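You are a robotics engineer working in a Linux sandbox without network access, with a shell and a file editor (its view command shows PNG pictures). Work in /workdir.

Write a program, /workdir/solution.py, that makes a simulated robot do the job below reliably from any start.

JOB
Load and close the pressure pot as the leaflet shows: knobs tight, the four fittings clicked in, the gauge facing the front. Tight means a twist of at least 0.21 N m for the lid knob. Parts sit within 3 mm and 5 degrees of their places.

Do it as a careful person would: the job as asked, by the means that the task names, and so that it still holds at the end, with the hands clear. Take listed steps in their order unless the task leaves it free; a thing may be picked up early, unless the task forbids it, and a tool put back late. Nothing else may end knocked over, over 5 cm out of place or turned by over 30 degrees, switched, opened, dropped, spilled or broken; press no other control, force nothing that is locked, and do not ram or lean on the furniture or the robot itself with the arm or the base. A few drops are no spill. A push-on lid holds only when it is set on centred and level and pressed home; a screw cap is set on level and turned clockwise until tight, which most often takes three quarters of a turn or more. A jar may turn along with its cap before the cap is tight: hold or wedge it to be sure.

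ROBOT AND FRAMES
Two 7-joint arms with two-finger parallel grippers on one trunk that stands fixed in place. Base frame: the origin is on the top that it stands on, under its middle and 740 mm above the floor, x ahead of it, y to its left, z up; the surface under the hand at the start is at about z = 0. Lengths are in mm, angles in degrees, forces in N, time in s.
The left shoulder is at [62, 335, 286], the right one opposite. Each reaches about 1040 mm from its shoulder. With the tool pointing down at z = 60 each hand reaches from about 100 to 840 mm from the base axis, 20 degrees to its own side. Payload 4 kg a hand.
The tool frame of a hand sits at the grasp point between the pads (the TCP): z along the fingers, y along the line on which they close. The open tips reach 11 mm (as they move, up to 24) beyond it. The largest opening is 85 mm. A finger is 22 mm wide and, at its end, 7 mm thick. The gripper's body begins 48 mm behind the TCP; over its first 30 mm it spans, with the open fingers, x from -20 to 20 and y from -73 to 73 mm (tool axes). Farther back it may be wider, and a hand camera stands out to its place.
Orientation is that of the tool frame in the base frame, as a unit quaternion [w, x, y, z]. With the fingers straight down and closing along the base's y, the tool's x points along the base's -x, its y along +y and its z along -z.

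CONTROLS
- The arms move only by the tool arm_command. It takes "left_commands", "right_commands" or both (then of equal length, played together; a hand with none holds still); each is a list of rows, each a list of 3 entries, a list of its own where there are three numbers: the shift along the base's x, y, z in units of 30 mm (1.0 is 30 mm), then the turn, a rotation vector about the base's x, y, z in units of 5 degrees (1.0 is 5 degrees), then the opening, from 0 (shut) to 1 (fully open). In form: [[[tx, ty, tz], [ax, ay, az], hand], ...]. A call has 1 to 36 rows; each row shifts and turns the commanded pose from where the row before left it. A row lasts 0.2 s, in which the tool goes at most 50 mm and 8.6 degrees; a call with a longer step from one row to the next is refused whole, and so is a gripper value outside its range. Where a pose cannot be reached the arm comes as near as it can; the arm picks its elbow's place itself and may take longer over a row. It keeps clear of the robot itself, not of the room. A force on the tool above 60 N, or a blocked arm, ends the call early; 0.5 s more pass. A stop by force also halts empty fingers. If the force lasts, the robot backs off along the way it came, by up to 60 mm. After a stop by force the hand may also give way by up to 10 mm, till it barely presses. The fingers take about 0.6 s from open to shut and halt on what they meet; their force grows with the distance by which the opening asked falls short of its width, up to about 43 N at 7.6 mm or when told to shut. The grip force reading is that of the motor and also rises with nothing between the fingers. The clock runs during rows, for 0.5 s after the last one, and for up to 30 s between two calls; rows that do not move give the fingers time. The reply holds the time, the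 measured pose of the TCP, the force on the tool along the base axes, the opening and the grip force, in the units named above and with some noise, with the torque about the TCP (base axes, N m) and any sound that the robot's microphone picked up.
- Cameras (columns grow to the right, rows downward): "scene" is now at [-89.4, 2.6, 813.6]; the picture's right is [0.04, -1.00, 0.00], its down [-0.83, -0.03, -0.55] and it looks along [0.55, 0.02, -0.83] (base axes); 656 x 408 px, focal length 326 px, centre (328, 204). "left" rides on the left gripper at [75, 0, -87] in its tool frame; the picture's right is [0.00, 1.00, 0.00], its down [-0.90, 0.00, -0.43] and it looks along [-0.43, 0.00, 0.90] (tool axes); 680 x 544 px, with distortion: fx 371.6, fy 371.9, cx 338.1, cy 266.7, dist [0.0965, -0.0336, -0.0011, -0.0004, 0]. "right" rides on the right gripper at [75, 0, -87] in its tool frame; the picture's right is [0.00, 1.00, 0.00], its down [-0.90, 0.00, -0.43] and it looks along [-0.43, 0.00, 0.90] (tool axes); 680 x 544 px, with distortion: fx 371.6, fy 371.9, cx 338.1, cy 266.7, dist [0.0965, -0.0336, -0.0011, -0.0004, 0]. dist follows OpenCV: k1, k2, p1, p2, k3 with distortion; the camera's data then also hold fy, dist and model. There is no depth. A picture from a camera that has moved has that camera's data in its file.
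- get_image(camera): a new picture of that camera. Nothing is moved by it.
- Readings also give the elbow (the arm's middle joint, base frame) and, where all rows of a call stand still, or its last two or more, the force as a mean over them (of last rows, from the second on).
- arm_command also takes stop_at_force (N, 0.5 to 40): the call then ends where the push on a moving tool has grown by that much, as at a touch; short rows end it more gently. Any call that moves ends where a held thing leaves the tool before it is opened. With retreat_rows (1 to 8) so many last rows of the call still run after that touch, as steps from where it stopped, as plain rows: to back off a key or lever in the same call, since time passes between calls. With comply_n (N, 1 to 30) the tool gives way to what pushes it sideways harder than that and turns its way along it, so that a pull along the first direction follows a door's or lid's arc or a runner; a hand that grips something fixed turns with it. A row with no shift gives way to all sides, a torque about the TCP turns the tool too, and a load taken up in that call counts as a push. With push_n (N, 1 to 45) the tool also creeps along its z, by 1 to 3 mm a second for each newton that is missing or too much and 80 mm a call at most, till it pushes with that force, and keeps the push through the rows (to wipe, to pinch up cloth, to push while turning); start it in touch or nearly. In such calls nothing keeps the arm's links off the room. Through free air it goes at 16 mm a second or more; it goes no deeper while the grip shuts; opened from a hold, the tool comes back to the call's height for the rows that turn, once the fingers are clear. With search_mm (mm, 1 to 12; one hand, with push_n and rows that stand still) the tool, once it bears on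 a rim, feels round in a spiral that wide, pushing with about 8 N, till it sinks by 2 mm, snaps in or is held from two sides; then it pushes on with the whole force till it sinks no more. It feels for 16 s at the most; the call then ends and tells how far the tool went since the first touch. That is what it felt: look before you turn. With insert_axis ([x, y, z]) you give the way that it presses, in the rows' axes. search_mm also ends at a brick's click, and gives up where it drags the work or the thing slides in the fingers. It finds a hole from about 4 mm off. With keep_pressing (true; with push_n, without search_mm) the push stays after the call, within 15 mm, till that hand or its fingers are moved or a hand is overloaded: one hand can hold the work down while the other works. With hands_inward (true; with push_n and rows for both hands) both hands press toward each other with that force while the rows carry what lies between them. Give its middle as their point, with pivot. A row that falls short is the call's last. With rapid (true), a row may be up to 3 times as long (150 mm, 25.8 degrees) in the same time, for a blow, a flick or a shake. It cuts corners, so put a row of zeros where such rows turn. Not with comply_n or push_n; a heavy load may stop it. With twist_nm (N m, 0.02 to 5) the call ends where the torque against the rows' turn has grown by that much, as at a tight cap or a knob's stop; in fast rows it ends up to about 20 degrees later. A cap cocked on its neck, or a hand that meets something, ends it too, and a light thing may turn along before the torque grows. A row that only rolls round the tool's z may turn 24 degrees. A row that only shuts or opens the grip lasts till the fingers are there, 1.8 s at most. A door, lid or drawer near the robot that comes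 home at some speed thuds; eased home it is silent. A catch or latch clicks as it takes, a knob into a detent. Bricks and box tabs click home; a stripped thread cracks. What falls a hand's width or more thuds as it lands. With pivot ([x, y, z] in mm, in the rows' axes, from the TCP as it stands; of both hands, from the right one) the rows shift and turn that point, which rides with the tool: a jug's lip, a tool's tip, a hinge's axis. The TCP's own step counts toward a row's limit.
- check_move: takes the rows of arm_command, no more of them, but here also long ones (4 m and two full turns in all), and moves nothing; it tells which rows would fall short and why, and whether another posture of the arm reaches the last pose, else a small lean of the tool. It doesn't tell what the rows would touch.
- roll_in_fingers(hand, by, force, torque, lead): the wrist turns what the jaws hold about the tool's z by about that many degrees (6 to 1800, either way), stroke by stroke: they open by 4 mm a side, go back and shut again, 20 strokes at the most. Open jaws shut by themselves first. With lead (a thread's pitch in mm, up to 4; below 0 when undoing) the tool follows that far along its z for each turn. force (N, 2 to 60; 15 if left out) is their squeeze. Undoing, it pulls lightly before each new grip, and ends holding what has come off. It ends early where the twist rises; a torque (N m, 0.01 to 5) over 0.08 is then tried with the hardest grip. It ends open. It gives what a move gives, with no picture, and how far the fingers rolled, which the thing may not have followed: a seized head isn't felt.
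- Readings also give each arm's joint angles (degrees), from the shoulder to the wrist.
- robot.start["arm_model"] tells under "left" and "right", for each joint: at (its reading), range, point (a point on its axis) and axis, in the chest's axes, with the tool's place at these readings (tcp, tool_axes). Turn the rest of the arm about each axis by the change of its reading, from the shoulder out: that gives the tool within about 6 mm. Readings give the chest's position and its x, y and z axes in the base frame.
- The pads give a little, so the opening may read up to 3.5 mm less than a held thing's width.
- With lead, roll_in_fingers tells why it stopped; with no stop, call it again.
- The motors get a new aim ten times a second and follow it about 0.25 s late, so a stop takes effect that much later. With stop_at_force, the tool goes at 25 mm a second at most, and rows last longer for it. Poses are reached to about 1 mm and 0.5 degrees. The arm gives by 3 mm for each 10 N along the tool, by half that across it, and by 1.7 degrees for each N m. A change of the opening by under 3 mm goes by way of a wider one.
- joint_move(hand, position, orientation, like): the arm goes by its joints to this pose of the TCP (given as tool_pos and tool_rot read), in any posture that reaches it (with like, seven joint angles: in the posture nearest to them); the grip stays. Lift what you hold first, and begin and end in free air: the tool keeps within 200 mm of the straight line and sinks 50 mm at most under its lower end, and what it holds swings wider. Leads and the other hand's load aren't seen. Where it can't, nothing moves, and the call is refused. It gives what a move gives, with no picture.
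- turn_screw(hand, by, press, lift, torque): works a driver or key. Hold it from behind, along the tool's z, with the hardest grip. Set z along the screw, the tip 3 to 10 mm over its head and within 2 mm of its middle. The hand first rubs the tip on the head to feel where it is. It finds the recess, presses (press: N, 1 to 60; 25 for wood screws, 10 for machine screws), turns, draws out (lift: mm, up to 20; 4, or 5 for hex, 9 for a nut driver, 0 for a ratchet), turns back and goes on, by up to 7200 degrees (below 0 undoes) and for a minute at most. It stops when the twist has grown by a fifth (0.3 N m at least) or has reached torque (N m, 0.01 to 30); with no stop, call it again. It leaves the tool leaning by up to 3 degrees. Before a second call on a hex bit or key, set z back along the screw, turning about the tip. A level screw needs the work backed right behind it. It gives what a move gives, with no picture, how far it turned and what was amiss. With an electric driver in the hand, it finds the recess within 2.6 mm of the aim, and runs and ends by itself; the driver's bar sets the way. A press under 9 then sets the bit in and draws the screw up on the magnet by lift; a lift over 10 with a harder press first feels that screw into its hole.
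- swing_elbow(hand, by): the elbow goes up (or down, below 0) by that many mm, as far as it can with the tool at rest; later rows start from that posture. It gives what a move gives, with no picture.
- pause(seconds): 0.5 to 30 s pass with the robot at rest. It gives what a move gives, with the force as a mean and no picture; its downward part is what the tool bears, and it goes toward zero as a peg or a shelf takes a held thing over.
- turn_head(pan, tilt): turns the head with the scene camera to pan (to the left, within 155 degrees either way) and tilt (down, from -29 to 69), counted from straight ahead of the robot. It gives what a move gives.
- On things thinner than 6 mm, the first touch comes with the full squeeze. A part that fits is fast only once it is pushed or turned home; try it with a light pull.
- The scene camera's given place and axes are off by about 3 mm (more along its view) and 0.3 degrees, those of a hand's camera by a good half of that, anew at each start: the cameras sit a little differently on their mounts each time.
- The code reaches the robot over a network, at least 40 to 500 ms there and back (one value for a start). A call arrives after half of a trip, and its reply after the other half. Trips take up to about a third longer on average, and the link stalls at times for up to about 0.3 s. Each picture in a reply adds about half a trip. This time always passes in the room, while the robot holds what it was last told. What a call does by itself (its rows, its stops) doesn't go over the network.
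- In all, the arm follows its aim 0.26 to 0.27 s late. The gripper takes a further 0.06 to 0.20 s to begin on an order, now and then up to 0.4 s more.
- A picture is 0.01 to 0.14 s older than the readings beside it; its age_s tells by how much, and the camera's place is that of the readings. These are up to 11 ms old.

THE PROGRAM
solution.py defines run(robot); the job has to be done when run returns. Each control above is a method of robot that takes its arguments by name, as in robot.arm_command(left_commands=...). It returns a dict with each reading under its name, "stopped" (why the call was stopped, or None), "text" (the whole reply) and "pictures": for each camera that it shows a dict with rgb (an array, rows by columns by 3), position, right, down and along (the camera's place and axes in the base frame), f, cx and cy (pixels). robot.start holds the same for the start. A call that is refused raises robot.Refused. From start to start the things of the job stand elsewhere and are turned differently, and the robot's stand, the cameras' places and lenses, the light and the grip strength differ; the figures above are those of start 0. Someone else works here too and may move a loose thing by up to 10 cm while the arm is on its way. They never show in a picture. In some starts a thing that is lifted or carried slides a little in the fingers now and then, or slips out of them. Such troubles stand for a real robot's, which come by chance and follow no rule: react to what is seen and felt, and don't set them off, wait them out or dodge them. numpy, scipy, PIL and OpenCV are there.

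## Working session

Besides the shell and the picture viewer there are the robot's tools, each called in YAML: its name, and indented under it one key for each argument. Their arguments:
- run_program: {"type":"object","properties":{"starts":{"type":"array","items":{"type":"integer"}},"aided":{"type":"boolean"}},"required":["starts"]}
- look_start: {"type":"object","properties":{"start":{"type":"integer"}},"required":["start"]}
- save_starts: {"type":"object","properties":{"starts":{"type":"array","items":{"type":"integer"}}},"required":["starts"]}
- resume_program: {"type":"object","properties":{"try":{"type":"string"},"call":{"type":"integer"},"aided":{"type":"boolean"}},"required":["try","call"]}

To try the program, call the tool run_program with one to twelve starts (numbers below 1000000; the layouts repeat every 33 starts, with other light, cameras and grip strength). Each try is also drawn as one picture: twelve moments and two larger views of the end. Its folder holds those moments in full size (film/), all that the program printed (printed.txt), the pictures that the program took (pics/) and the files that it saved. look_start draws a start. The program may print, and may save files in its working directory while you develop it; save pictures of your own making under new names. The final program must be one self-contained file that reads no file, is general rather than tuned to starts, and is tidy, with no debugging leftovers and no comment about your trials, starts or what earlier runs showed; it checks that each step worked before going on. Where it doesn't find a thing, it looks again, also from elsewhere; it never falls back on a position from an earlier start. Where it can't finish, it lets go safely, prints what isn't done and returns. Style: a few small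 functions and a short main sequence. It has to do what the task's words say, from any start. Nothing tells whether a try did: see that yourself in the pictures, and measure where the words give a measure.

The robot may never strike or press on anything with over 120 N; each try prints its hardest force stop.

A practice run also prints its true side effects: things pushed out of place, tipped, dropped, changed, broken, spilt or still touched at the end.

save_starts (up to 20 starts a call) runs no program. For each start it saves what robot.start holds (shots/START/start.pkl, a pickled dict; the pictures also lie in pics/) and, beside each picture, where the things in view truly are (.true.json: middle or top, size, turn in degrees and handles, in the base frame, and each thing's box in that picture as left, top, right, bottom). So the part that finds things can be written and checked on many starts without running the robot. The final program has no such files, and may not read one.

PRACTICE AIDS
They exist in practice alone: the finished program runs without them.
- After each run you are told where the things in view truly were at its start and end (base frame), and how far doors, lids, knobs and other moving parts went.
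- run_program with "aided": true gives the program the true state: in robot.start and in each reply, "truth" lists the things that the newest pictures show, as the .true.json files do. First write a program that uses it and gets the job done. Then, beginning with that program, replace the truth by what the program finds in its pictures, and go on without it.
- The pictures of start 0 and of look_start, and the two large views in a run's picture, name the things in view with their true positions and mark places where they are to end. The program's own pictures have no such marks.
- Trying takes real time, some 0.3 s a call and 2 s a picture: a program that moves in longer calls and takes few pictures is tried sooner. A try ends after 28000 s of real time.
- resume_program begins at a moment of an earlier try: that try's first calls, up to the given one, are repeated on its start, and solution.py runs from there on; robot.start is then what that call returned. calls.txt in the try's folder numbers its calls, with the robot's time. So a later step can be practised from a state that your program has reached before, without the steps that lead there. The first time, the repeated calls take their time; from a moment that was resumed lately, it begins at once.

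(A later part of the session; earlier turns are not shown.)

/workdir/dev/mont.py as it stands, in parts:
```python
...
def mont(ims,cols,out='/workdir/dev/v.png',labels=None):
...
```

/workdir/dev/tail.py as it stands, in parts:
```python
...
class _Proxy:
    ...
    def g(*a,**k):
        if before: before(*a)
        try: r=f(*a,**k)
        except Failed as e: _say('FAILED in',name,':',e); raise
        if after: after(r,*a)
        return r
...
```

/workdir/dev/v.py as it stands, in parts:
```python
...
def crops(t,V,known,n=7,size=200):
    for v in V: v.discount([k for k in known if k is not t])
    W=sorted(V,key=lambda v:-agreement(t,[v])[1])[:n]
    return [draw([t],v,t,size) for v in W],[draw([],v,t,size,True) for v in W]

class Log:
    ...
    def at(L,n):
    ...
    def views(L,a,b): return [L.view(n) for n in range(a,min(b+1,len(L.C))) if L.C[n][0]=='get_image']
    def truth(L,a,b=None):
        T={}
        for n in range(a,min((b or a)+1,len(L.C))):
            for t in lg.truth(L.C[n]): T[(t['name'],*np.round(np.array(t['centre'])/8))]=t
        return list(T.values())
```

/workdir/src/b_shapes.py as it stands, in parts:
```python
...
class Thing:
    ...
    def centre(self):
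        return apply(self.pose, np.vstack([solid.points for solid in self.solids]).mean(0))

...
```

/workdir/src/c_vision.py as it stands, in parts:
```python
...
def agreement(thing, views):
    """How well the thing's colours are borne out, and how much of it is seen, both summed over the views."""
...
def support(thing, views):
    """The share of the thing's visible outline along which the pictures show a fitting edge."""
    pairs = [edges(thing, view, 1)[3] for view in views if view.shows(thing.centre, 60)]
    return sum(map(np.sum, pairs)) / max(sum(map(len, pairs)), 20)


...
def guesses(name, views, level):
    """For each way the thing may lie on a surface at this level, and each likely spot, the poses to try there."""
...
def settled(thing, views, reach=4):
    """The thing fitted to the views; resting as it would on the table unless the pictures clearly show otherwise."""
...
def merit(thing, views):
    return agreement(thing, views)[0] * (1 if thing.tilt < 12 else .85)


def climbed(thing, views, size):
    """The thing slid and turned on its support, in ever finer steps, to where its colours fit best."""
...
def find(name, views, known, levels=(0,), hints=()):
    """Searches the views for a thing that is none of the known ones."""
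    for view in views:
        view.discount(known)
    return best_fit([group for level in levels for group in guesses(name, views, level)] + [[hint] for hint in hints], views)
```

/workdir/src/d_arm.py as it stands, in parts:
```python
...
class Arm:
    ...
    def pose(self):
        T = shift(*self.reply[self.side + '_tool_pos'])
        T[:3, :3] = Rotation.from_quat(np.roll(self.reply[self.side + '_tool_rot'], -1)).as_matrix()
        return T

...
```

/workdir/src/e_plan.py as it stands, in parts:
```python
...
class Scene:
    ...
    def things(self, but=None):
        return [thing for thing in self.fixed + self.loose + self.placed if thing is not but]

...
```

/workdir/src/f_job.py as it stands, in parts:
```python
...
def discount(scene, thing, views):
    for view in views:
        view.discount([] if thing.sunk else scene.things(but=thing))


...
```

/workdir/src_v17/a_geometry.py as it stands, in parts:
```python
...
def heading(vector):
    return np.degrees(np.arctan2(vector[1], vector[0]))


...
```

```bash
cd /workdir; cat src/f_job.py; cat dev/tail.py; cat dev/v.py
```

```text
# ---------------------------------------------------------------- finding things

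STOCK = 'leaflet lid seal rack block bottle stand strainer tube regulator valve gauge knob knob knob'.split()
OVERVIEW = ((400, 400), 40), ((620, 100), 20), ((480, 250), 90), ((250, 80), 170), ((280, 330), 250)
LEVELS = 0, 13, 143


def overview(scene, swing=0):
    """Views of the whole table from high up, by both hands."""
    views = []
    for arm in scene.arms:
        for (x, y), yaw in OVERVIEW:
            pose = viewpoint((x, y * arm.sign, 0), 520, yaw * arm.sign + swing, 20)
            if arm.strain(pose) < np.inf:
                with contextlib.suppress(Failed):
                    travel(scene, arm, pose)
                    views.append(arm.look())
    return views


def look_at(scene, arm, target, distance, count, views=()):
    """Adds views of the target from free and different sides, till there are so many."""
    views, obstacles, options = list(views), Obstacles(scene, arm), []
    higher = obstacles.points[:3, obstacles.points[2] > target[2] + 25].T - target
    for yaw, slant, farther in itertools.product(range(0, 360, 30), (22, 35, 48), (0, 90, 180)):
        pose = viewpoint(target, distance + farther, yaw, slant)
        if arm.lowest(pose) > scene.headroom - 20 and (cost := obstacles.risk([pose], 85, 3)) < 3:
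            ray = (apply(pose, CAMERA) - target) / (distance + farther)
            hidden = np.any((norm(np.cross(higher, ray), axis=1) < 24) & (higher @ ray < distance))
            options.append((cost + 3 * hidden + abs(slant - 38) / 50 + farther / 60, ray, pose))

    def total(option):
        cost, ray, pose = option
        likeness = sum(max(0, 1 - angle_between(ray, view.pose[:3, 3] - target) / 65) for view in views)
        return cost + 4 * likeness + np.abs(arm.posture(pose) - arm.posture(arm.pose)).max() / 200

    while options and len(views) < count:
        with contextlib.suppress(Failed):
            travel(scene, arm, options.pop(np.argmin([total(option) for option in options]))[2])
            views.append(arm.look())
    if not views:
        raise Failed(f'the {arm.side} hand gets no view of {target.round()}')
    return views


def look_round(scene, pot):
    return [view for arm in reversed(scene.arms) for view in look_at(scene, arm, apply(pot.pose, (0, 0, 110)), 315, 3)]


def take_stock(scene):
    """Finds the pot, calibrates both hands on it, and finds everything else."""
    views = overview(scene)
    pot = find('pot', views, scene.things()) or find('pot', views := views + overview(scene, 30), scene.things())
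    if pot is None:
        raise Failed('the pot is not to be seen')
    views += look_round(scene, pot)
    calibrate(scene.arms, [view for view in views if view.shows(pot.centre)], pot)
    for view in views:
        view.adjust()
    scene.fixed.append(pot)
    update(scene, views)
    scene.spare = spare_spot(scene)


def spare_spot(scene):
    """The most open place within easy reach. Being among the things and the robot, it is on the table."""
    taken = np.vstack([apply(thing.pose, SURFACES[thing.name]) for thing in scene.things()] + [scene.wood])
    among = cv2.convexHull(np.float32(taken[taken[:, 2] < 30, :2]))
    spots = itertools.product(range(220, 620, 20), range(-360, 361, 20))
    return max(spots, key=lambda spot: min(norm(taken[:, :2] - spot, axis=1).min(), cv2.pointPolygonTest(among, spot, True) + 50))


def update(scene, views, levels=(0,)):
    """Forgets loose things that the views refute, and searches them for whatever is missing."""
    for thing in list(scene.loose):
        if not thing.sunk and any(view.shows(thing.centre) for view in views):
            discount(scene, thing, views)
            if refuted(thing, views, .15) and refuted(settled(thing, views), views):
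                scene.loose.remove(thing)
    for k, name in enumerate(STOCK):
        if [thing.name for thing in scene.things()].count(name) <= STOCK[:k].count(name):
            if thing := find(name, views, scene.things(), (0,) if name in FIXTURES else levels):
                scene.loose.append(thing)
    for view in views:
        view.discount(scene.things())
    cells, share = votes(views, 'wood', 12)
    scene.wood = cells[share > .6]


def discount(scene, thing, views):
    for view in views:
        view.discount([] if thing.sunk else scene.things(but=thing))


def refit(scene, thing, views):
    discount(scene, thing, views)
    tilt = 2 if thing.name in ('seal', 'lid', 'knob') else .1
    return fitted(thing, views, (3, 3, 3, tilt, tilt, 8), (4, 3, 2, 1)) if thing.sunk else settled(thing, views)


def examine(scene, arm, guess):
    """Looks closely where a loose thing is thought to be. Returns what is found there, if anything, and the views."""
    views, thing = [], None
    for count in (2 if guess.tilt < 20 else 3), 4:
        views = look_at(scene, arm, guess.centre, 280 if guess.sunk else 300, count, views)
        if guess.sunk and confirmed(thing := refit(scene, guess, views), views):
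            break
        if not guess.sunk or count == 4:
            levels = LEVELS if guess.bottom > 20 else (0,)
            if thing := find(guess.name, views, scene.things(but=guess), levels, [Thing(guess.name, guess.pose)]):
                break
    scene.loose.remove(guess)
    scene.loose += [thing] * bool(thing)
    update(scene, views)
    return thing, views


def locate(scene, name, target, swing):
    """Finds a loose part, searching the whole table if need be. Returns it with close views of it."""
    if not any(thing.name == name for thing in scene.loose):
        update(scene, overview(scene, swing) + look_round(scene, scene.named('pot')), LEVELS)
    for _ in range(3):
        if guess := max((thing for thing in scene.loose if thing.name == name), key=lambda thing: thing.sunk, default=None):
            plan = Plan(0, scene.busy) if guess.sunk else best_plan(scene, guess, target)
            arm = plan.arm if plan else min(scene.arms, key=lambda arm: norm(arm.shoulder - guess.centre))
            thing, views = examine(scene, arm, guess)
            if thing in scene.loose and norm(thing.centre - guess.centre) < 60:
                return thing, views
    raise Failed(f'the {name} is not to be seen')


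def in_place(thing, target):
    """Whether all visible points of the thing are near enough to where they belong."""
    offset = inv(target) @ thing.pose
    if thing.name not in KEYED:
        offset = offset @ turn('z', -heading(offset[:2, 0]))
    points = np.vstack([solid.points for solid in thing.solids])
    return norm(apply(offset, points) - points, axis=1).max() < SEATS[thing.name][3]


# ---------------------------------------------------------------- picking and placing

# Where a part is tried after it has missed its hole: along the pads, in which it may have slid, and across them.
PROBES = (0, 0), (2.6, 0), (-2.6, 0), (0, 2), (0, -2), (5.2, 0), (-5.2, 0), (7.8, 0), (-7.8, 0)


def pick(scene, thing, plan, views):
    """Checks from just above that the thing is still there, grips it and lifts it clear."""
    arm = plan.arm
    arm.grip(plan.width + 11)
    travel(scene, arm, way_out(arm, thing.pose @ plan.grip, 15, plan.retreat)[2])
    discount(scene, thing, last := [arm.look()])
    now = fitted(thing, last, (5, 5, .01, .01, .01, 5), (5, 3, 2, 1))
    if refuted(now, last, .2) or norm(now.centre - thing.centre) > 3.5:
        raise Failed(f'the {thing.name} has moved')
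    if norm(difference(thing.pose, better := refit(scene, thing, views + last).pose)) < 8:
        thing.pose = better
    grasp, lifted, clear = way_out(arm, thing.pose @ plan.grip, 15, plan.retreat)
    try:
        arm.move(clear)
        arm.move(lifted, 5, stop_at_force=8)
        arm.creep(grasp)
        arm.grip(0)
        if not -3.5 < arm.width - plan.width < 5:
            raise Failed(f'the fingers did not close on the {thing.name}')
    except Failed:
        let_go(arm, plan.width + 11, plan.retreat)
        raise
    arm.held, arm.held_width = Thing(thing.name, inv(plan.grip)), arm.width
    for pose in way_out(arm, grasp, lift_for(thing), plan.retreat)[1:]:
        arm.move(pose, 12)


def let_go(arm, opening, direction=UP):
    arm.grip(opening)
    for pose in way_out(arm, arm.pose, 15, direction)[1:]:
        arm.slide(pose, 15)


def seat(arm, place):
    """Lowers the held part till the tool is at its place, feeling for the way in. The part stays in the hand."""
    name = arm.held.name
    rim, (_, sink, slack, _) = SEATS[name][1], SEATS[name]
    sideways = turn('z', heading(place[:3, 1]) - 90)[:3, :2]

    def height():
        return arm.pose[2, 3] - place[2, 3]

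    def home(slack):
        return 'snap' in arm.heard if name in CLICKING else rim - height() > sink - slack

    for probe in PROBES:
        aim, arm.heard = shift(*sideways @ probe) @ place, ''
        if not arm.slide(shift(z=rim + 6) @ aim, 5, stop_at_force=5):
            arm.settle(shift(z=rim + 6) @ aim)
            arm.slide(shift(z=-4) @ aim, 4, stop_at_force=5)
        rim, before = max(rim, height()), 42
        while name in ('lid', 'knob', *CLICKING) and not home(2) and height() < before - 2:
            before = height()
            arm.command([STILL] * 4, push_n=18, search_mm=4, insert_axis=[0, 0, -1])
        if home(slack):
            return
        arm.move(shift(z=rim + 6 - height()) @ arm.pose, 8)
    raise Failed(f'the {name} does not go into its place')


def set_down(scene, arm, thing, pose):
    """Sets the held thing down at this pose on the table or, if the arm does not get there, right below the hand."""
    with contextlib.suppress(Failed):
        travel(scene, arm, way_out(arm, pose @ inv(arm.held.pose), 15)[2])
    if arm.held:
        with contextlib.suppress(Failed):
            arm.slide(shift(z=-2 - arm.lowest(arm.pose)) @ arm.pose, 4, stop_at_force=4)
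    thing.pose, thing.sunk = pose, False
    let_go(arm, arm.held_width + 12)


def transfer(scene, thing, views, plan, target):
    """Picks the thing up and leaves it where the plan says, or after a mishap on the spare spot.
    Tells whether it has gone into its place."""
    arm, was = plan.arm, thing.at(thing.pose)
    try:
        pick(scene, thing, plan, views)
        if norm(plan.target[:3, 3] - target[:3, 3]) > 1:
            set_down(scene, arm, thing, plan.target)
            return False
        travel(scene, arm, arm.within_reach(shift(z=SEATS[thing.name][1] + 50) @ plan.target @ plan.grip))
        thing.pose, thing.sunk = plan.target, True
        seat(arm, plan.target @ plan.grip)
        let_go(arm, arm.width + 9)
        return 'pop' not in arm.heard
    finally:
        if arm.held:
            obstacles = Obstacles(scene, arm, thing)
            set_down(scene, arm, thing, min(spare_poses(scene, was), key=lambda pose: obstacles.risk(
                way_out(arm, shift(z=5) @ pose @ plan.grip, 15), arm.width + 12)))


def place_of(scene, name, spot=(0, 0)):
    pot = scene.named('pot')
    x, y, _ = apply((scene.named('lid') if name in CLICKING else pot).pose, (*spot, 0))
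    return shift(x, y, SEATS[name][0]) @ turn('z', heading(pot.pose[:3, 0]))


def install(scene, name, spot=(0, 0)):
    """Fetches a part and puts it in its place, till a close look shows it there."""
    target, tried, seated = place_of(scene, name, spot), [], False
    for attempt in range(12):
        try:
            thing, views = locate(scene, name, target, swing=(-1) ** attempt * 7 * attempt)
            if in_place(thing, target) and (seated or name not in CLICKING):
                scene.loose.remove(thing)
                return scene.placed.append(Thing(name, thing.pose, True))
            if not (plan := any_plan(scene, thing, target, tried)):
                raise Failed(f'there is no safe grip on the {name}')
            tried, seated = tried + [thing.pose @ plan.grip], False
            seated = transfer(scene, thing, views, plan, target)
        except Failed as trouble:
            print(f'{trouble}; trying again')
    raise Failed(f'the {name} could not be put in')


# ---------------------------------------------------------------- the knobs

TIGHT, PITCH, STROKE = .34, 1.25, 240


def screw(arm, angle, pace, **options):
    """Turns the tool clockwise by pace degrees a row, following the thread. Tells whether it was stopped."""
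    return arm.command([(0, 0, -pace * PITCH / 360, 0, 0, -pace)] * max(1, round(angle / pace)), **options)


def run_down(arm):
    """Spins the gripped knob down to just above the lid."""
    for _ in range(5):
        if screw(arm, STROKE, 20, twist_nm=.25):
            return
        arm.grip(46)
        arm.command([(0, 0, 0, 0, 0, STROKE / 12)] * 12)
        arm.grip(0)
    screw(arm, 180, 6, twist_nm=.25)


def nip_up(arm):
    """Turns the gripped knob for at most a stroke, till it is tight. Tells whether it was tight already."""
    start = arm.pose
    for _ in range(12):
        arm.command([(0, 0, 0, 0, 0, -1)] * 2 + [STILL] * 3)
        turned = (heading((inv(start) @ arm.pose)[:2, 0]) + 20) % 360 - 20
        if arm.twist > TIGHT or turned > STROKE - 10:
            break
        if arm.twist < .1:
            screw(arm, STROKE - 5 - turned, 2.5, twist_nm=.2)
    return arm.twist > TIGHT and turned < 12


def work_knob(scene, knob, action):
    """Grips a knob on its stud from above, with the wrist wound back for a full stroke, and does the action."""
    stud = min((apply(scene.named('pot').pose, (*s, knob.pose[2, 3])) for s in STUDS), key=lambda p: norm(p - knob.centre))
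    grip = grip_pose((0, 0, 16), 31.5, below=5)
    poses = [shift(*stud) @ turn('z', heading(knob.pose[:3, 0]) + spin) @ grip for spin in FLATS]
    _, arm, pose = min(((abs(arm.posture(pose)[6] * arm.sign + STROKE / 2) / 10 + (arm is not scene.busy)
                         + arm.strain(pose @ turn('z', STROKE / 2)), arm, pose) for arm in scene.arms for pose in poses),
                       key=lambda choice: choice[0])
    arm.grip(46)
    travel(scene, arm, shift(z=30) @ pose)
    arm.creep(pose)
    arm.grip(0)
    result = action(arm)
    knob.pose = arm.pose @ inv(grip)
    let_go(arm, 46)
    return result


def tighten_knobs(scene):
    """Runs all knobs down, then tightens them in rounds till each holds the twist without turning."""
    knobs = [thing for thing in scene.placed if thing.name == 'knob']
    for knob in knobs:
        work_knob(scene, knob, run_down)
    if not any(all([work_knob(scene, knob, nip_up) for knob in knobs]) for _ in range(8)):
        raise Failed('the knobs do not get tight')
    lid = scene.named('lid')
    lid.pose = refit(scene, lid, look_at(scene, scene.busy, lid.centre, 280, 3)).pose
    if not in_place(lid, place_of(scene, 'lid')):
        raise Failed('the lid does not sit right')


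# ---------------------------------------------------------------- the job

def run(robot):
    scene = Scene(robot)
    steps = [('finding the parts', take_stock)]
    steps += [(name, install, name) for name in ('bottle', 'strainer', 'seal', 'lid')]
    steps += [('knob', install, 'knob', stud) for stud in STUDS] + [('tightening the knobs', tighten_knobs)]
    steps += [('tube', install, 'tube')] + [(name, install, name, socket) for name, socket in SOCKETS.items()]
    try:
        while steps:
            _, step, *arguments = steps[0]
            step(scene, *arguments)
            del steps[0]
    except (Failed, robot.Refused) as trouble:
        print(f'Stopped: {trouble}. Not done:', ', '.join(title for title, *_ in steps))
    with contextlib.suppress(Failed, robot.Refused):
        scene.busy.grip(scene.busy.width + 10)
        cross(scene, scene.busy, scene.busy.rest)


# ======== development only
import pickle as _pk, time as _tm, traceback as _tb
np.set_printoptions(suppress=True,linewidth=200,precision=1)
_N={'sealant bottle':'bottle','neck strainer':'strainer','lid seal':'seal','pot lid':'lid','lid knob':'knob','dip tube':'tube','pressure gauge':'gauge','safety valve':'valve','air regulator':'regulator','strainer rack':'block','fittings rack':'rack','tube stand':'stand','leaflet':'leaflet'}
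_MID={'bottle':(0,0,56.5),'strainer':(0,0,47.5),'seal':(0,0,3.5),'lid':(-13,0,19),'knob':(0,0,11.5),'tube':(0,0,78),'gauge':(0,0,33.7),'valve':(0,0,24),'regulator':(0,0,26),'block':(0,0,43),'rack':(0,0,12.5),'stand':(0,0,70),'leaflet':(98,0,133)}
_SYM={'lid':360,'knob':60,'gauge':360,'block':90,'rack':180,'leaflet':360}
class _D: t=0; n=0; truth=[]; f=None; log=None; scene=None; ck=None
def _say(*a): print(f'[{_D.n} t{_D.t:.0f}]',*a,file=_D.f,flush=True)
def _err(t):
    m=apply(t.pose,_MID.get(t.name,(0,0,0))); head=f'{t.name}@{m.round().astype(int)} t{t.tilt:.0f}'
    c=[x for x in _D.truth if _N.get(x['name'])==t.name]
    if not c: return head
    x=min(c,key=lambda x:norm(m-x['centre'])); d=m-x['centre']; S=_SYM.get(t.name)
    dy=(heading(-t.pose[:3,1])+(90 if t.name=='rack' else 0)-x['yaw']+S/2)%S-S/2 if S else 0
    return head+f'/{x["tilt"]} err{d}'+(f' y{dy:.0f}' if S else '')
class _Proxy:
    def __init__(s,r): s.r=r; s.start=r.start; s.Refused=r.Refused; _pk.dump({k:v for k,v in r.start.items() if k!='pictures'},_D.log)
    def __getattr__(s,name):
        def f(**k):
            try: rep=getattr(s.r,name)(**k)
            except s.r.Refused as e:
                _say('REFUSED',name,e,np.round(k.get('like',[]))); _pk.dump((name,k,str(e)),_D.log); raise
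            _D.n+=1; _D.t=rep.get('time',_D.t); d=dict(rep)
            if rep.get('pictures'):
                d['pictures']={c:{**{a:b for a,b in p.items() if a!='rgb'},'jpg':cv2.imencode('.png',p['rgb'][...,::-1])[1]} for c,p in rep['pictures'].items()}
                t=rep.get('truth'); _D.truth=(t['things'] if isinstance(t,dict) else t) or []
            _pk.dump((name,k,d),_D.log); _D.log.flush()
            ex=[l[:95] for l in rep['text'].split('\n') if l and not l.startswith(('left_','right_','chest','head ','time','truth','left j','right j','stops so'))]
            if ex and name!='get_image':
                side=k.get('hand') or ('left' if 'left_commands' in k else 'right')
                _say('  ',{a:b for a,b in k.items() if a in('stop_at_force','twist_nm','push_n')} or name,np.array(rep[side+'_tool_pos']),'f',np.array(rep[side+'_wrist_force']),[l.replace('the force on the tool changed by as much as was asked','touch').replace('the torque grew by the amount asked','twist').split('; the comm')[0] for l in ex])
            return rep
        return f
def _wrap(name,after=None,before=None):
    f=globals()[name]
    def g(*a,**k):
        if before: before(*a)
        try: r=f(*a,**k)
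        except Failed as e: _say('FAILED in',name,':',e); raise
        if after: after(r,*a)
        return r
    globals()[name]=g
def _held(arm): return _err(Thing(arm.held.name,arm.pose@arm.held.pose))
def _ag(t,v): a=agreement(t,v); return f'[{a[0]/max(a[1],.01):.2f} {a[1]:.1f} {support(t,v):.2f}]'
def _keep(scene,*a):
    _D.scene=scene
    _pk.dump(('scene',_D.n,dict(fixed=[(t.name,t.pose,t.sunk) for t in scene.fixed],loose=[(t.name,t.pose,t.sunk) for t in scene.loose],placed=[(t.name,t.pose,t.sunk) for t in scene.placed],arms=[(x.mount,x.opening) for x in scene.arms],busy=scene.arms.index(scene.busy),wood=scene.wood,spare=scene.spare)),_D.log); _D.log.flush()
_wrap('take_stock',lambda r,sc:_say('stock pot',sc.named('pot').pose[:3,3],round(heading(sc.named('pot').pose[:3,0]),1),[difference(MOUNT,a.mount) for a in sc.arms],'n',len(sc.loose),'spare',sc.spare,'BAD' *(len(sc.loose)<15)))
_wrap('overview',None,lambda *a:_say('overview'))
_wrap('install',None,lambda sc,n,*a:(_keep(sc),_say('=====',n)))
_wrap('tighten_knobs',None,lambda sc:(_keep(sc),_say('===== tighten')))
_wrap('locate',lambda r,sc,*a:(discount(sc,r[0],r[1]),_say('located',_err(r[0]),_ag(r[0],r[1]))))
_wrap('pick',None,lambda sc,t,pl,v:_say('plan',pl.arm.side,f'c{pl.cost:.1f} w{pl.width} lean {angle_between(-(t.pose@pl.grip)[:3,2],UP):.0f}/{angle_between(-(pl.target@pl.grip)[:3,2],UP):.0f}','side' if pl.retreat[2]<.999 else '',pl.target[:3,3].round()))
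_wrap('seat',lambda r,arm,p:_say('seated',difference(p,arm.pose)[:3]),lambda arm,p:_say('held w',arm.width,_held(arm)))
def _mis(t,g):
    o=inv(g)@t.pose
    if t.name not in KEYED: o=o@turn('z',-heading(o[:2,0]))
    P=np.vstack([s.points for s in t.solids]); return round(norm(apply(o,P)-P,axis=1).max(),1)
_wrap('in_place',lambda r,t,g:_mis(t,g)<25 and _say('in_place' if r else 'NOT in place',t.name,_mis(t,g),t.sunk))
_wrap('examine',lambda r,sc,arm,g:(r[0] is None or len(r[1])>3) and _say('EXAMINE',_err(g),len(r[1]),'views ->',r[0] and _err(r[0])))
_wrap('set_down',None,lambda *a:_say('SET DOWN'))
_wrap('any_plan',lambda r,*a:r is None and _say('NO PLAN'))
_wrap('transfer')
_wrap('nip_up',lambda r,arm:_say('nip',r,'twist',arm.twist,'w',arm.width,'j7',arm.reply[arm.side+'_joint angles'][6]*arm.sign,'z',round(arm.pose[2,3],1)),lambda arm:_say('  grip twist',arm.twist,'w',arm.width,'j7',arm.reply[arm.side+'_joint angles'][6]*arm.sign,'f',arm.reply[arm.side+'_wrist_force']))
_wrap('run_down',lambda r,arm:_say('run down',arm.side,'w',arm.width,'f',arm.reply[arm.side+'_wrist_force'],'twist',arm.twist))
_run=run
def run(robot):
    _D.f=open('trace.txt','w'); _D.log=open('log.pkl','wb'); t0=_tm.time()
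    try: _run(_Proxy(robot))
    except Exception: _say(_tb.format_exc()); raise
    _say('end; cpu',round(_tm.process_time()),'real',round(_tm.time()-t0))
import sys,time,os,types
for f in ('a_geometry','b_shapes','c_vision','d_arm','e_plan','f_job'): exec(compile(open(f'/workdir/src/{f}.py').read(),f'/workdir/src/{f}.py','exec'))
np.set_printoptions(suppress=True,linewidth=200)
import lg,pickle; from mont import mont
cv2.setNumThreads(1)
NAMES={'sealant bottle':'bottle','neck strainer':'strainer','lid seal':'seal','pot lid':'lid','lid knob':'knob','dip tube':'tube','pressure gauge':'gauge','safety valve':'valve','air regulator':'regulator','strainer rack':'block','fittings rack':'rack','tube stand':'stand','leaflet':'leaflet'}
MID={'bottle':(0,0,56.5),'strainer':(0,0,47.5),'seal':(0,0,3.5),'lid':(-13,0,19),'knob':(0,0,11.5),'tube':(0,0,78),'gauge':(0,0,33.7),'valve':(0,0,24),'regulator':(0,0,26),'block':(0,0,43),'rack':(0,0,12.5),'stand':(0,0,70),'leaflet':(98,0,133),'rest':(0,0,6)}
SYM={'lid':360,'knob':60,'gauge':360,'block':90,'rack':180,'leaflet':360,'rest':180}
PAL=np.array([(0,0,0),(0,0,255),(0,255,0),(255,0,160),(255,0,0),(255,128,0),(255,255,0),(170,130,0),(110,60,20),(40,40,40),(255,255,255),(140,150,160),(150,135,110),(215,200,160)],np.uint8)
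def qpose(p,q):
    T=shift(*p); T[:3,:3]=Rotation.from_quat([*q[1:],q[0]]).as_matrix(); return T
def err(t,truth):
    c=[x for x in truth if NAMES.get(x['name'])==t.name]
    if not c: return f'{t.name}@{t.pose[:3,3].round(1)} y{heading(t.pose[:3,0]):.1f}'
    m=apply(t.pose,MID[t.name]); x=min(c,key=lambda x:norm(m-x['centre'])); d=m-x['centre']
    S=SYM.get(t.name); dy=(heading(-t.pose[:3,1])+(90 if t.name=='rack' else 0)-x['yaw']+S/2)%S-S/2 if S else 0
    return f'{"!!" if norm(d)>5 or abs(dy)>10 or abs(t.tilt-x["tilt"])>6 else ""}{t.name} {d[0]:.1f},{d[1]:.1f},{d[2]:.1f}'+(f' y{dy:.0f}' if S else '')+(f' t{t.tilt:.0f}/{x["tilt"]}' if max(t.tilt,x['tilt'])>1 else '')
def draw(things,v,crop=None,size=300,classes=False):
    im=(PAL[v.open] if classes else v.rgb).copy(); lo=np.zeros(2); z=1
    if crop is not None:
        uv=np.vstack([u for _,u in v.layers(crop)]); c=(uv.min(0)+uv.max(0))/2; r=np.ptp(uv,axis=0).max()/2+12; lo=c-r; z=size/(2*r)
        im=cv2.warpAffine(im,np.array([[z,0,-lo[0]*z],[0,z,-lo[1]*z]]),(size,size),flags=cv2.INTER_NEAREST if classes else cv2.INTER_CUBIC)
    for t in things:
        P=outline(t,v)[0]
        if len(P):
            for u in (v.project(apply(t.pose,P))-lo)*z: cv2.circle(im,tuple(np.round(u*8).astype(int)),5,(255,0,255),-1,cv2.LINE_AA,3)
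    return im
def crops(t,V,known,n=7,size=200):
    for v in V: v.discount([k for k in known if k is not t])
    W=sorted(V,key=lambda v:-agreement(t,[v])[1])[:n]
    return [draw([t],v,t,size) for v in W],[draw([],v,t,size,True) for v in W]

class Log:
    def __init__(L,run,s):
        L.start,L.C,L.S=lg.read(run,s); L.robot=types.SimpleNamespace(start=L.start,Refused=KeyError); L.scene=Scene(L.robot)
    def at(L,n):
        "scene as last saved before call n, arms as at call n"
        k=max([k for k in L.S if k<=n],default=None); sc=L.scene=Scene(L.robot)
        if k:
            d=L.S[k]
            for part in ('fixed','loose','placed'): setattr(sc,part,[Thing(*t) for t in d[part]])
            for a,(m,o) in zip(sc.arms,d['arms']): a.mount,a.opening=m,o
            sc.busy=sc.arms[d['busy']]; sc.wood=d['wood']; sc.spare=d.get('spare')
        for a in sc.arms: a.reply=L.reply(n)
        return sc
    def reply(L,n):
        while n and L.C[n][0]=='get_image': n-=1
        return L.C[n][2] if n else L.start
    def view(L,n):
        side,p=lg.pic(L.C[n]); a=L.scene.arms[side=='right']; old=a.reply; a.reply=L.reply(n); v=View(p,a); a.reply=old; v.n=n; return v
    def views(L,a,b): return [L.view(n) for n in range(a,min(b+1,len(L.C))) if L.C[n][0]=='get_image']
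    def truth(L,a,b=None):
        T={}
        for n in range(a,min((b or a)+1,len(L.C))):
            for t in lg.truth(L.C[n]): T[(t['name'],*np.round(np.array(t['centre'])/8))]=t
        return list(T.values())
```

```bash
cd /workdir; for s in 0 1 2 3 4 5 6 7 8 11 14 30; do echo "--- $s"; grep -E "FAILED|NOT|EXAMINE|NO PLAN|SET DOWN|REFUSED|BAD|thud|overview|end;" runs/018_start$s/trace.txt | cut -c1-170 | uniq -f2 | head -24; done
```

```text
--- 0
[0 t0] overview
[648 t1774] end; cpu 146 real 2021
--- 1
[0 t0] overview
[156 t432] NOT in place seal 2.8 True
[316 t838] REFUSED joint_move it found no way there; nothing moved [ 21.  27.  -0.  68. -30.  90. -80.]
[680 t1754]    arm_command [428.5 -49.6 135.6] f [ 1.  -0.5 -0.9] ['heard: thud', 'stopped in row 7 (left hand): the held thing left the tool']
[681 t1756] FAILED in pick : the gauge slipped out of the fingers
[681 t1756] FAILED in transfer : the gauge slipped out of the fingers
[792 t2285] FAILED in seat : the gauge does not go into its place
[792 t2285] SET DOWN
[799 t2309] FAILED in transfer : the gauge does not go into its place
[891 t2789] FAILED in seat : the gauge does not go into its place
[891 t2789] SET DOWN
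[899 t2810] FAILED in transfer : the gauge does not go into its place
[925 t2887] REFUSED joint_move it found no way there; nothing moved [ 54.  27.   0.  76. -40.  34. -30.]
[945 t2937] end; cpu 172 real 3371
--- 2
[0 t0] overview
[210 t551] EXAMINE knob@[235  77  12] t0/0 err[-0.  -0.1 -0.5] y-0 4 views -> knob@[235  77  12] t0/0 err[ 0.1 -0.1 -0.5] y0
[657 t1614] end; cpu 135 real 1912
--- 3
[0 t0] overview
[61 t175] EXAMINE bottle@[476  87  57] t0/0 err[ 0.1  0.1 -0.5] 4 views -> bottle@[476  87  57] t0/0 err[-0.2  0.2 -0.5]
[181 t436] REFUSED joint_move it found no way there; nothing moved [64. 22.  0. 66. 30. 90. 94.]
[249 t585] EXAMINE knob@[278  75  11] t0/0 err[-0.3  0.2 -0.5] y0 4 views -> knob@[277  75  12] t0/0 err[-0.8 -0.3 -0.5] y-0
[297 t690] REFUSED joint_move it found no way there; nothing moved [ 32.  34.   0.  56. -30.  89. -91.]
[542 t1238] REFUSED joint_move it found no way there; nothing moved [ 53.  20.   0.  56.  12.  94. 129.]
[576 t1333] EXAMINE regulator@[ 507 -131   26] t0/0 err[-0.4 -0.4 -0. ] 4 views -> regulator@[ 507 -131   26] t0/0 err[ 0.2 -0.2 -0. ]
[683 t1598] end; cpu 157 real 1957
--- 4
[0 t0] overview
[642 t1573] end; cpu 138 real 1890
--- 5
[0 t0] overview
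[284 t780] FAILED in pick : the fingers did not close on the knob
[284 t780] FAILED in transfer : the fingers did not close on the knob
[596 t1587] EXAMINE regulator@[395  95  33] t0/0 err[ 0.1 -0.6 -1. ] 4 views -> None
[596 t1587] FAILED in locate : the regulator is not to be seen
[596 t1587] overview
[654 t1775] EXAMINE regulator@[395  96  33] t0/0 err[ 0.1 -0.4 -0.5] 4 views -> None
[654 t1775] FAILED in locate : the regulator is not to be seen
[654 t1775] overview
[712 t1962] EXAMINE regulator@[395  96  33] t0/0 err[ 0.3 -0.4 -1. ] 4 views -> None
[712 t1962] FAILED in locate : the regulator is not to be seen
[712 t1962] overview
[768 t2134] EXAMINE regulator@[395  95  33] t0/0 err[ 0.  -0.5 -0.8] 4 views -> None
[768 t2134] FAILED in locate : the regulator is not to be seen
[768 t2134] overview
[820 t2292] EXAMINE regulator@[395  95  33] t0/0 err[ 0.5 -0.6 -1.4] 4 views -> None
[820 t2292] FAILED in locate : the regulator is not to be seen
[820 t2292] overview
[872 t2446] EXAMINE regulator@[395  96  33] t0/0 err[-0.1 -0.4 -1. ] 4 views -> None
[872 t2446] FAILED in locate : the regulator is not to be seen
[872 t2446] overview
[926 t2633] EXAMINE regulator@[395  96  33] t0/0 err[ 0.1 -0.4 -0.8] 4 views -> None
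[926 t2633] FAILED in locate : the regulator is not to be seen
[926 t2633] overview
--- 6
[0 t0] overview
[572 t1474] EXAMINE regulator@[ 438 -140   26] t0/0 err[-0.2 -0.2 -0. ] 4 views -> regulator@[ 438 -140   26] t0/0 err[-0.3 -0.1 -0. ]
[587 t1503] REFUSED joint_move it found no way there; nothing moved [64. 26. -0. 66. 29. 97. 73.]
[677 t1714] end; cpu 150 real 2019
--- 7
[0 t0] overview
[38 t117] FAILED in take_stock : the pot is not to be seen
[40 t132] end; cpu 14 real 128
--- 8
[0 t0] overview
[653 t1624] end; cpu 146 real 1922
--- 11
[0 t0] overview
[180 t503] FAILED in pick : the lid slipped out of the fingers
[180 t503] FAILED in transfer : the lid slipped out of the fingers
[200 t556] REFUSED joint_move it found no way there; nothing moved [ 44.  34.  -0.  48.  14.  92. 114.]
[276 t752] REFUSED joint_move it found no way there; nothing moved [52. 31. -0. 64. 15. 83. 96.]
[540 t1383] overview
[702 t1825] REFUSED joint_move it found no way there; nothing moved [ 35.  22.   0.  73.   9.  73. 143.]
[721 t1880] end; cpu 157 real 2148
--- 14
[0 t0] overview
[712 t1704] end; cpu 138 real 1980
--- 30
[0 t0] overview
[72 t224]    arm_command [446.2 154.1 412.7] f [0.5 0.8 0.3] ['heard: thud', 'stopped in row 5 (left hand): the held thing left the tool']
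[73 t226] FAILED in transfer : the bottle slipped out of the fingers
[663 t1732] FAILED in pick : the gauge has moved
[663 t1732] FAILED in transfer : the gauge has moved
[687 t1796] NO PLAN
[807 t2240] FAILED in install : the gauge could not be put in
[812 t2259] end; cpu 242 real 2526
```

```bash
cd /workdir; sed -n '/===== gauge/,$p' runs/018_start1/trace.txt | cut -c1-190 | head -70; cat dev/lg.py | head -40
```

```text
[655 t1676] ===== gauge
[665 t1713] located gauge@[431 -43  34] t0/0 err[-0.6 -0.4 -0.3] y-1 [0.56 1.9 0.70]
[665 t1713] plan left c4.4 w43 lean 30/30  [460.  69. 145.]
[680 t1754]    arm_command [428.5 -49.6 135.6] f [ 1.  -0.5 -0.9] ['heard: thud', 'stopped in row 7 (left hand): the held thing left the tool']
[681 t1756] FAILED in pick : the gauge slipped out of the fingers
[681 t1756] FAILED in transfer : the gauge slipped out of the fingers
[709 t1840] located gauge@[ 336 -107   15] t64/112 err[ -0.   -0.2 -11. ] y-174 [0.32 3.0 0.52]
[709 t1840] plan left c5.3 w22 lean 34/30  [460.  69. 145.]
[726 t1886] held w 22.1 gauge@[458  68 241] t0/112 err[122.1 175.2 215. ] y80
[732 t1914]    {'push_n': 18} [462.3  78.5 195.1] f [-2.7  0.6  7.8] ['the left tool went since the first touch: [1.4, 0.4, -0.1]']
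[733 t1931]    {'push_n': 18} [462.3  78.5 195. ] f [-0.8  1.1  6.7] ['the left tool went since the first touch: [0.0, 0.0, -0.1]']
[738 t1956]    {'push_n': 18} [454.3  71.9 194.6] f [3.  0.7 6. ] ['the left tool went since the first touch: [-5.1, -3.6, -0.3]']
[739 t1973]    {'push_n': 18} [459.4  72.3 194.5] f [ 0.7 -0.4  2.3] ['the left tool went since the first touch: [4.9, 0.5, -0.1]']
[746 t2001]    {'push_n': 18} [461.6  80.6 194.5] f [0.  0.9 6. ] ['the left tool went since the first touch: [0.7, 0.3, -0.1]']
[747 t2018]    {'push_n': 18} [462.1  80.4 194.5] f [-0.6  0.5  6.6] ['the left tool went since the first touch: [0.6, -0.1, 0.0]']
[753 t2045]    {'push_n': 18} [462.8  76.7 194.6] f [ 0.1 -0.1  7.7] ['the left tool went since the first touch: [0.9, 0.0, -0.1]']
[754 t2062]    {'push_n': 18} [463.9  77.2 194.4] f [1.3 0.6 7. ] ['the left tool went since the first touch: [1.1, 0.5, -0.1]']
[758 t2086]    {'push_n': 18} [458.5  77.8 194.4] f [-1.1  0.9  5.6] ['the left tool went since the first touch: [0.8, 0.3, 0.0]']
[759 t2102]    {'push_n': 18} [459.7  77.4 194.4] f [-0.3  0.6  7.7] ['the left tool went since the first touch: [1.0, -0.1, 0.0]']
[766 t2130]    {'push_n': 18} [459.7  71.9 194.2] f [ 3.2 -1.6  6.6] ['the left tool went since the first touch: [-1.3, 1.2, -0.3]']
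[767 t2148]    {'push_n': 18} [459.3  74.6 194.2] f [-1.7 -3.2  6.5] ['the left tool went since the first touch: [-0.5, 2.6, 0.0]']
[774 t2176]    {'push_n': 18} [459.7  80.9 194.1] f [ 2.4 -2.3  8.6] ['the left tool went since the first touch: [-0.9, -0.5, -0.1]']
[775 t2193]    {'push_n': 18} [458.5  81.4 194.3] f [ 1.7 -3.2  5.4] ['the left tool went since the first touch: [-1.2, 0.5, 0.1]']
[782 t2221]    {'push_n': 18} [460.5  70.3 194.1] f [ 0.6 -1.3  7.8] ['the left tool went since the first touch: [-0.1, 1.5, -0.7]']
[783 t2238]    {'push_n': 18} [464.1  72.3 193.7] f [ 1.7 -0.1  7.3] ['the left tool went since the first touch: [3.7, 2.0, -0.4]']
[790 t2267]    {'push_n': 18} [457.3  88.1 193. ] f [-2.3  1.5  8.1] ['the left tool went since the first touch: [-2.8, 4.8, -0.6]']
[791 t2283]    {'push_n': 18} [463.8  80.9 193.7] f [2.5 0.2 8.3] ['the left tool went since the first touch: [6.3, -7.4, 0.6]']
[792 t2285] FAILED in seat : the gauge does not go into its place
[792 t2285] SET DOWN
[799 t2309] FAILED in transfer : the gauge does not go into its place
[811 t2343] located gauge@[ 401 -334   16] t68/117 err[ -0.5  -0.7 -11.5] y-174 [0.60 3.0 0.70]
[811 t2343] plan left c3.3 w22 lean 53/15  [460.  69. 145.]
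[828 t2397] held w 21.9 gauge@[461  68 243] t0/117 err[ 59.3 401.2 215.5] y19
[833 t2423]    {'push_n': 18} [460.7  72.6 193.3] f [-0.2  0.8  6.3] ['the left tool went since the first touch: [1.2, 0.2, -0.1]']
[834 t2440]    {'push_n': 18} [462.8  73.4 193.2] f [0.7 1.9 6.3] ['the left tool went since the first touch: [1.8, 0.5, -0.1]']
[841 t2468]    {'push_n': 18} [451.7  66.2 199. ] f [12.1 -5.5  5. ] ['the left tool went since the first touch: [-7.8, -3.0, 0.2]']
[842 t2485]    {'push_n': 18} [451.2  62.1 198.6] f [6.  1.5 5.8] ['the left tool went since the first touch: [-0.2, -4.5, -0.5]']
[847 t2511]    {'push_n': 18} [460.7  75.7 198.2] f [0.7 1.7 6.3] ['the left tool went since the first touch: [1.1, 0.4, 0.0]']
[848 t2528]    {'push_n': 18} [461.   75.7 198.2] f [-1.7  0.4  8.5] ['the left tool went since the first touch: [0.4, 0.1, 0.0]']
[855 t2556]    {'push_n': 18} [462.7  73.9 198.2] f [0.2 2.4 8.3] ['the left tool went since the first touch: [1.1, 0.8, -0.1]']
[856 t2572]    {'push_n': 18} [463.9  74.4 198.3] f [-0.3  1.8  7. ] ['the left tool went since the first touch: [1.0, 0.4, 0.0]']
[861 t2598]    {'push_n': 18} [457.5  71.4 198.2] f [-6.   2.2  8.6] ['the left tool went since the first touch: [-0.2, 0.6, -0.1]']
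[862 t2615]    {'push_n': 18} [457.4  71.4 198.2] f [-5.4 -0.1  8. ] ['the left tool went since the first touch: [-0.1, 0.0, 0.0]']
[869 t2642]    {'push_n': 18} [457.6  69.8 198.2] f [1.4 1.5 8.8] ['the left tool went since the first touch: [-2.1, 2.7, -0.1]']
[870 t2659]    {'push_n': 18} [454.9  71.  198.1] f [-0.3 -2.   6.9] ['the left tool went since the first touch: [-3.0, 1.3, -0.2]']
[877 t2687]    {'push_n': 18} [462.3  76.3 198.1] f [-0.6  2.3  8.7] ['the left tool went since the first touch: [2.1, -1.2, -0.1]']
[878 t2704]    {'push_n': 18} [461.3  76.2 198.2] f [ 1.9 -3.9  7.3] ['the left tool went since the first touch: [-1.0, 0.0, 0.0]']
[882 t2728]    {'push_n': 18} [462.6  65.4 197.7] f [1.  1.5 7.9] ['the left tool went since the first touch: [3.8, 0.9, -0.6]']
[883 t2745]    {'push_n': 18} [462.8  65.4 197.8] f [-0.7  0.6  7. ] ['the left tool went since the first touch: [0.2, 0.1, 0.0]']
[889 t2772]    {'push_n': 18} [457.8  84.5 196.6] f [-2.5  1.4  8.7] ['the left tool went since the first touch: [-2.4, 3.2, -0.5]']
[890 t2787]    {'push_n': 18} [460.2  76.4 197.7] f [ 2.1 -1.1  6.4] ['the left tool went since the first touch: [2.2, -7.9, 0.8]']
[891 t2789] FAILED in seat : the gauge does not go into its place
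[891 t2789] SET DOWN
[896 t2805]    {'stop_at_force': 4} [ 376.1 -316.4   29.6] f [-0.6 -0.6  1.2] ['stopped in row 21 (left hand): touch']
[899 t2810] FAILED in transfer : the gauge does not go into its place
[911 t2850] located gauge@[ 413 -354   15] t66/67 err[-0.3  0.2 -0.7] y-3 [0.67 3.0 0.76]
[911 t2850] plan left c2.1 w22 lean 66/0  [460.  69. 145.]
[925 t2887] REFUSED joint_move it found no way there; nothing moved [ 54.  27.   0.  76. -40.  34. -30.]
[931 t2903] held w 22.1 gauge@[460  67 239] t0/67 err[ 47.3 421.3 223.1] y130
[935 t2911]    {'stop_at_force': 5} [460.6  70.  213. ] f [ 1.9  2.3 -1.5] ['heard: snap', 'stopped in row 5 (left hand): touch']
[935 t2911] seated [0.8 0.9 8.1]
[942 t2929] located gauge@[461  69 178] t0/0 err[-0.1 -0.1 -0.7] y1 [0.79 2.0 0.75]
[942 t2929] in_place gauge 1.7 True
[945 t2937] end; cpu 172 real 3371
import pickle,sys,numpy as np,cv2,glob
np.set_printoptions(suppress=True,linewidth=220,precision=1)
def read(run,s):
    f=open(f'/workdir/runs/{int(run):03d}_start{s}/log.pkl','rb'); start=pickle.load(f); calls=[None]; scenes={}
    while True:
        try: e=pickle.load(f)
        except EOFError: break
        if e[0]=='scene': scenes[e[1]]=e[2]
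        elif isinstance(e[2],dict): calls.append(e)
    return start,calls,scenes
def pic(c):
    (side,p),=c[2]['pictures'].items(); p=dict(p); p['rgb']=cv2.imdecode(p['jpg'],1)[...,::-1].copy(); return side,p
def truth(c):
    t=c[2].get('truth'); return (t['things'] if isinstance(t,dict) else t) or []
if __name__=='__main__':
    st,C,_=read(*sys.argv[1:3])
    for i in range(int(sys.argv[3]),min(len(C)-1,int(sys.argv[4]))+1):
        n,k,r=C[i]; side=k.get('hand') or k.get('camera') or ('left' if 'left_commands' in k else 'right')
        if n=='get_image': print(i,'image',r.get('time'),[(t['name'],t['centre'],t['yaw'],t['tilt']) for t in truth(C[i]) if len(sys.argv)>5 and sys.argv[5] in t['name']]); continue
        rows=k.get(side+'_commands'); d=(np.sum([x[0] for x in rows],0)*30,len(rows),round(rows[-1][2]*85,1)) if rows else 'joint'
        print(i,r['time'],side[0],d,{a:b for a,b in k.items() if a in('stop_at_force','twist_nm','push_n')} or '','p',r[side+'_tool_pos'],'f',r[side+'_wrist_force'],'w',r[side+'_grip_width'],r[side+'_grip_force'],np.round(r[side+'_joint angles']).astype(int) if len(sys.argv)>5 and sys.argv[5]=='j' else '',(r['stopped'] or '')[:50])
```

```bash
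cd /workdir/dev; cat > t7.py <<'E'
from v import *
L=Log('018',7); sc=L.at(1)
V=L.views(1,38); print(len(V),[v.n for v in V])
print([ (t['name'],t['centre']) for t in L.truth(1,38) if 'pot' in t['name']])
for W in (V[:len(V)//2],V):
    for v in W: v.discount(sc.things())
    G=[g for g in guesses('pot',W,0)]
    print('groups',[g[0].centre.round() for g in G])
    leaders=[]
    for group in G:
        scores=np.array([merit(t,W) for t in group]); i=scores.argmax(); leaders.append((scores[i],group[i]))
    leaders.sort(key=lambda l:-l[0])
    for s,t in leaders[:3]:
        f=settled(climbed(t,W,200),W,max(174/16,4))
        print(round(s,2),t.pose[:3,3].round(),'->',f.pose[:3,3].round(),round(heading(f.pose[:3,0])),agreement(f,W).round(2),round(support(f,W),2))
E
python3 t7.py
```

```text
17 [3, 5, 7, 9, 11, 14, 16, 18, 20, 22, 25, 27, 29, 31, 34, 36, 38]
[('pot lid', [727.0, -148.0, 31.0])]
groups [array([479.,  72., 121.]), array([ 662., -126.,  121.]), array([545., 717., 121.])]
1.46 [483.  72.   0.] -> [484.  70.   0.] 89 [1.5 3. ] 0.37
-0.15 [549. 717.   0.] -> [549. 728.   0.] -53 [-0.2  0.9] 0.1
-0.94 [ 666. -126.    0.] -> [744. -19.  -0.] 153 [-0.5  2.1] 0.02
groups [array([476.,  72., 121.]), array([ 659., -129.,  121.])]
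2.57 [480.  72.   0.] -> [481.  71.   0.] 88 [2.6 5.1] 0.35
-1.37 [ 663. -129.    0.] -> [1261. -239.    0.] -180 [-0.  1.] 0.05
```

```bash
cd /workdir/dev; cat >> t7.py <<'E'
f=settled(climbed(leaders[0][1],V,200),V,max(174/16,4))
a,b=crops(f,V,sc.things(),5,300)
mont(a+b,5)
E
python3 t7.py >/dev/null; cat mont.py
cat > t1.py <<'E'
from v import *
L=Log('018',1); sc=L.at(700)
V=L.views(682,709); print([v.n for v in V])
for t in L.truth(682,709):
    if 'gauge' in t['name']: print(t)
V2=L.views(800,811); print([v.n for v in V2])
for t in L.truth(800,811):
    if 'gauge' in t['name']: print(t)
g=[t for t in sc.loose if t.name=='gauge'][0]
known=sc.things(but=g)
out=[]
for W in (V[-4:],V2[-3:]):
    t=find('gauge',W,known); print(t.tilt,t.bottom,t.pose.round(2),agreement(t,W),support(t,W))
    a,b=crops(t,W,known,3,300); out+=a+b
im=np.vstack([np.hstack(out[:6]),np.hstack(out[6:])]); cv2.imwrite('v2.png',im[...,::-1])
E
python3 t1.py
```

```text
import sys,pickle,cv2,numpy as np
def mont(ims,cols,out='/workdir/dev/v.png',labels=None):
    h=max(i.shape[0] for i in ims); w=max(i.shape[1] for i in ims)
    rows=(len(ims)+cols-1)//cols
    M=np.zeros((rows*h,cols*w,3),np.uint8)
    for k,i in enumerate(ims):
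        i=np.ascontiguousarray(i).copy()
        if labels: cv2.putText(i,str(labels[k]),(3,16),0,0.55,(255,0,255),2)
        M[k//cols*h:k//cols*h+i.shape[0],k%cols*w:k%cols*w+i.shape[1]]=i
    cv2.imwrite(out,M[...,::-1])
[690, 694, 701, 705, 709]
{'name': 'pressure gauge', 'centre': [336.0, -107.0, 26.0], 'size': [43.0, 22.0, 67.0], 'yaw': -170.0, 'tilt': 112, 'foot_top_z': [-7.0, 58.0]}
[803, 807, 811]
{'name': 'pressure gauge', 'centre': [402.0, -333.0, 27.0], 'size': [43.0, 22.0, 67.0], 'yaw': -109.0, 'tilt': 117, 'foot_top_z': [-8.0, 61.0]}
65.76308845271352 -1.0267824356644248 [[  -0.2   -0.4    0.9  305.7]
 [   1.    -0.1    0.2 -115.2]
 [   0.     0.9    0.4    1.7]
 [   0.     0.     0.     1. ]] [1.2 4. ] 0.5409902597402597
67.74734701001867 -1.5427256495687942 [[  -1.    -0.1    0.3  392.6]
 [   0.3   -0.4    0.9 -363.6]
 [   0.     0.9    0.4    2.8]
 [   0.     0.     0.     1. ]] [1.8 3. ] 0.6956834532374101
```

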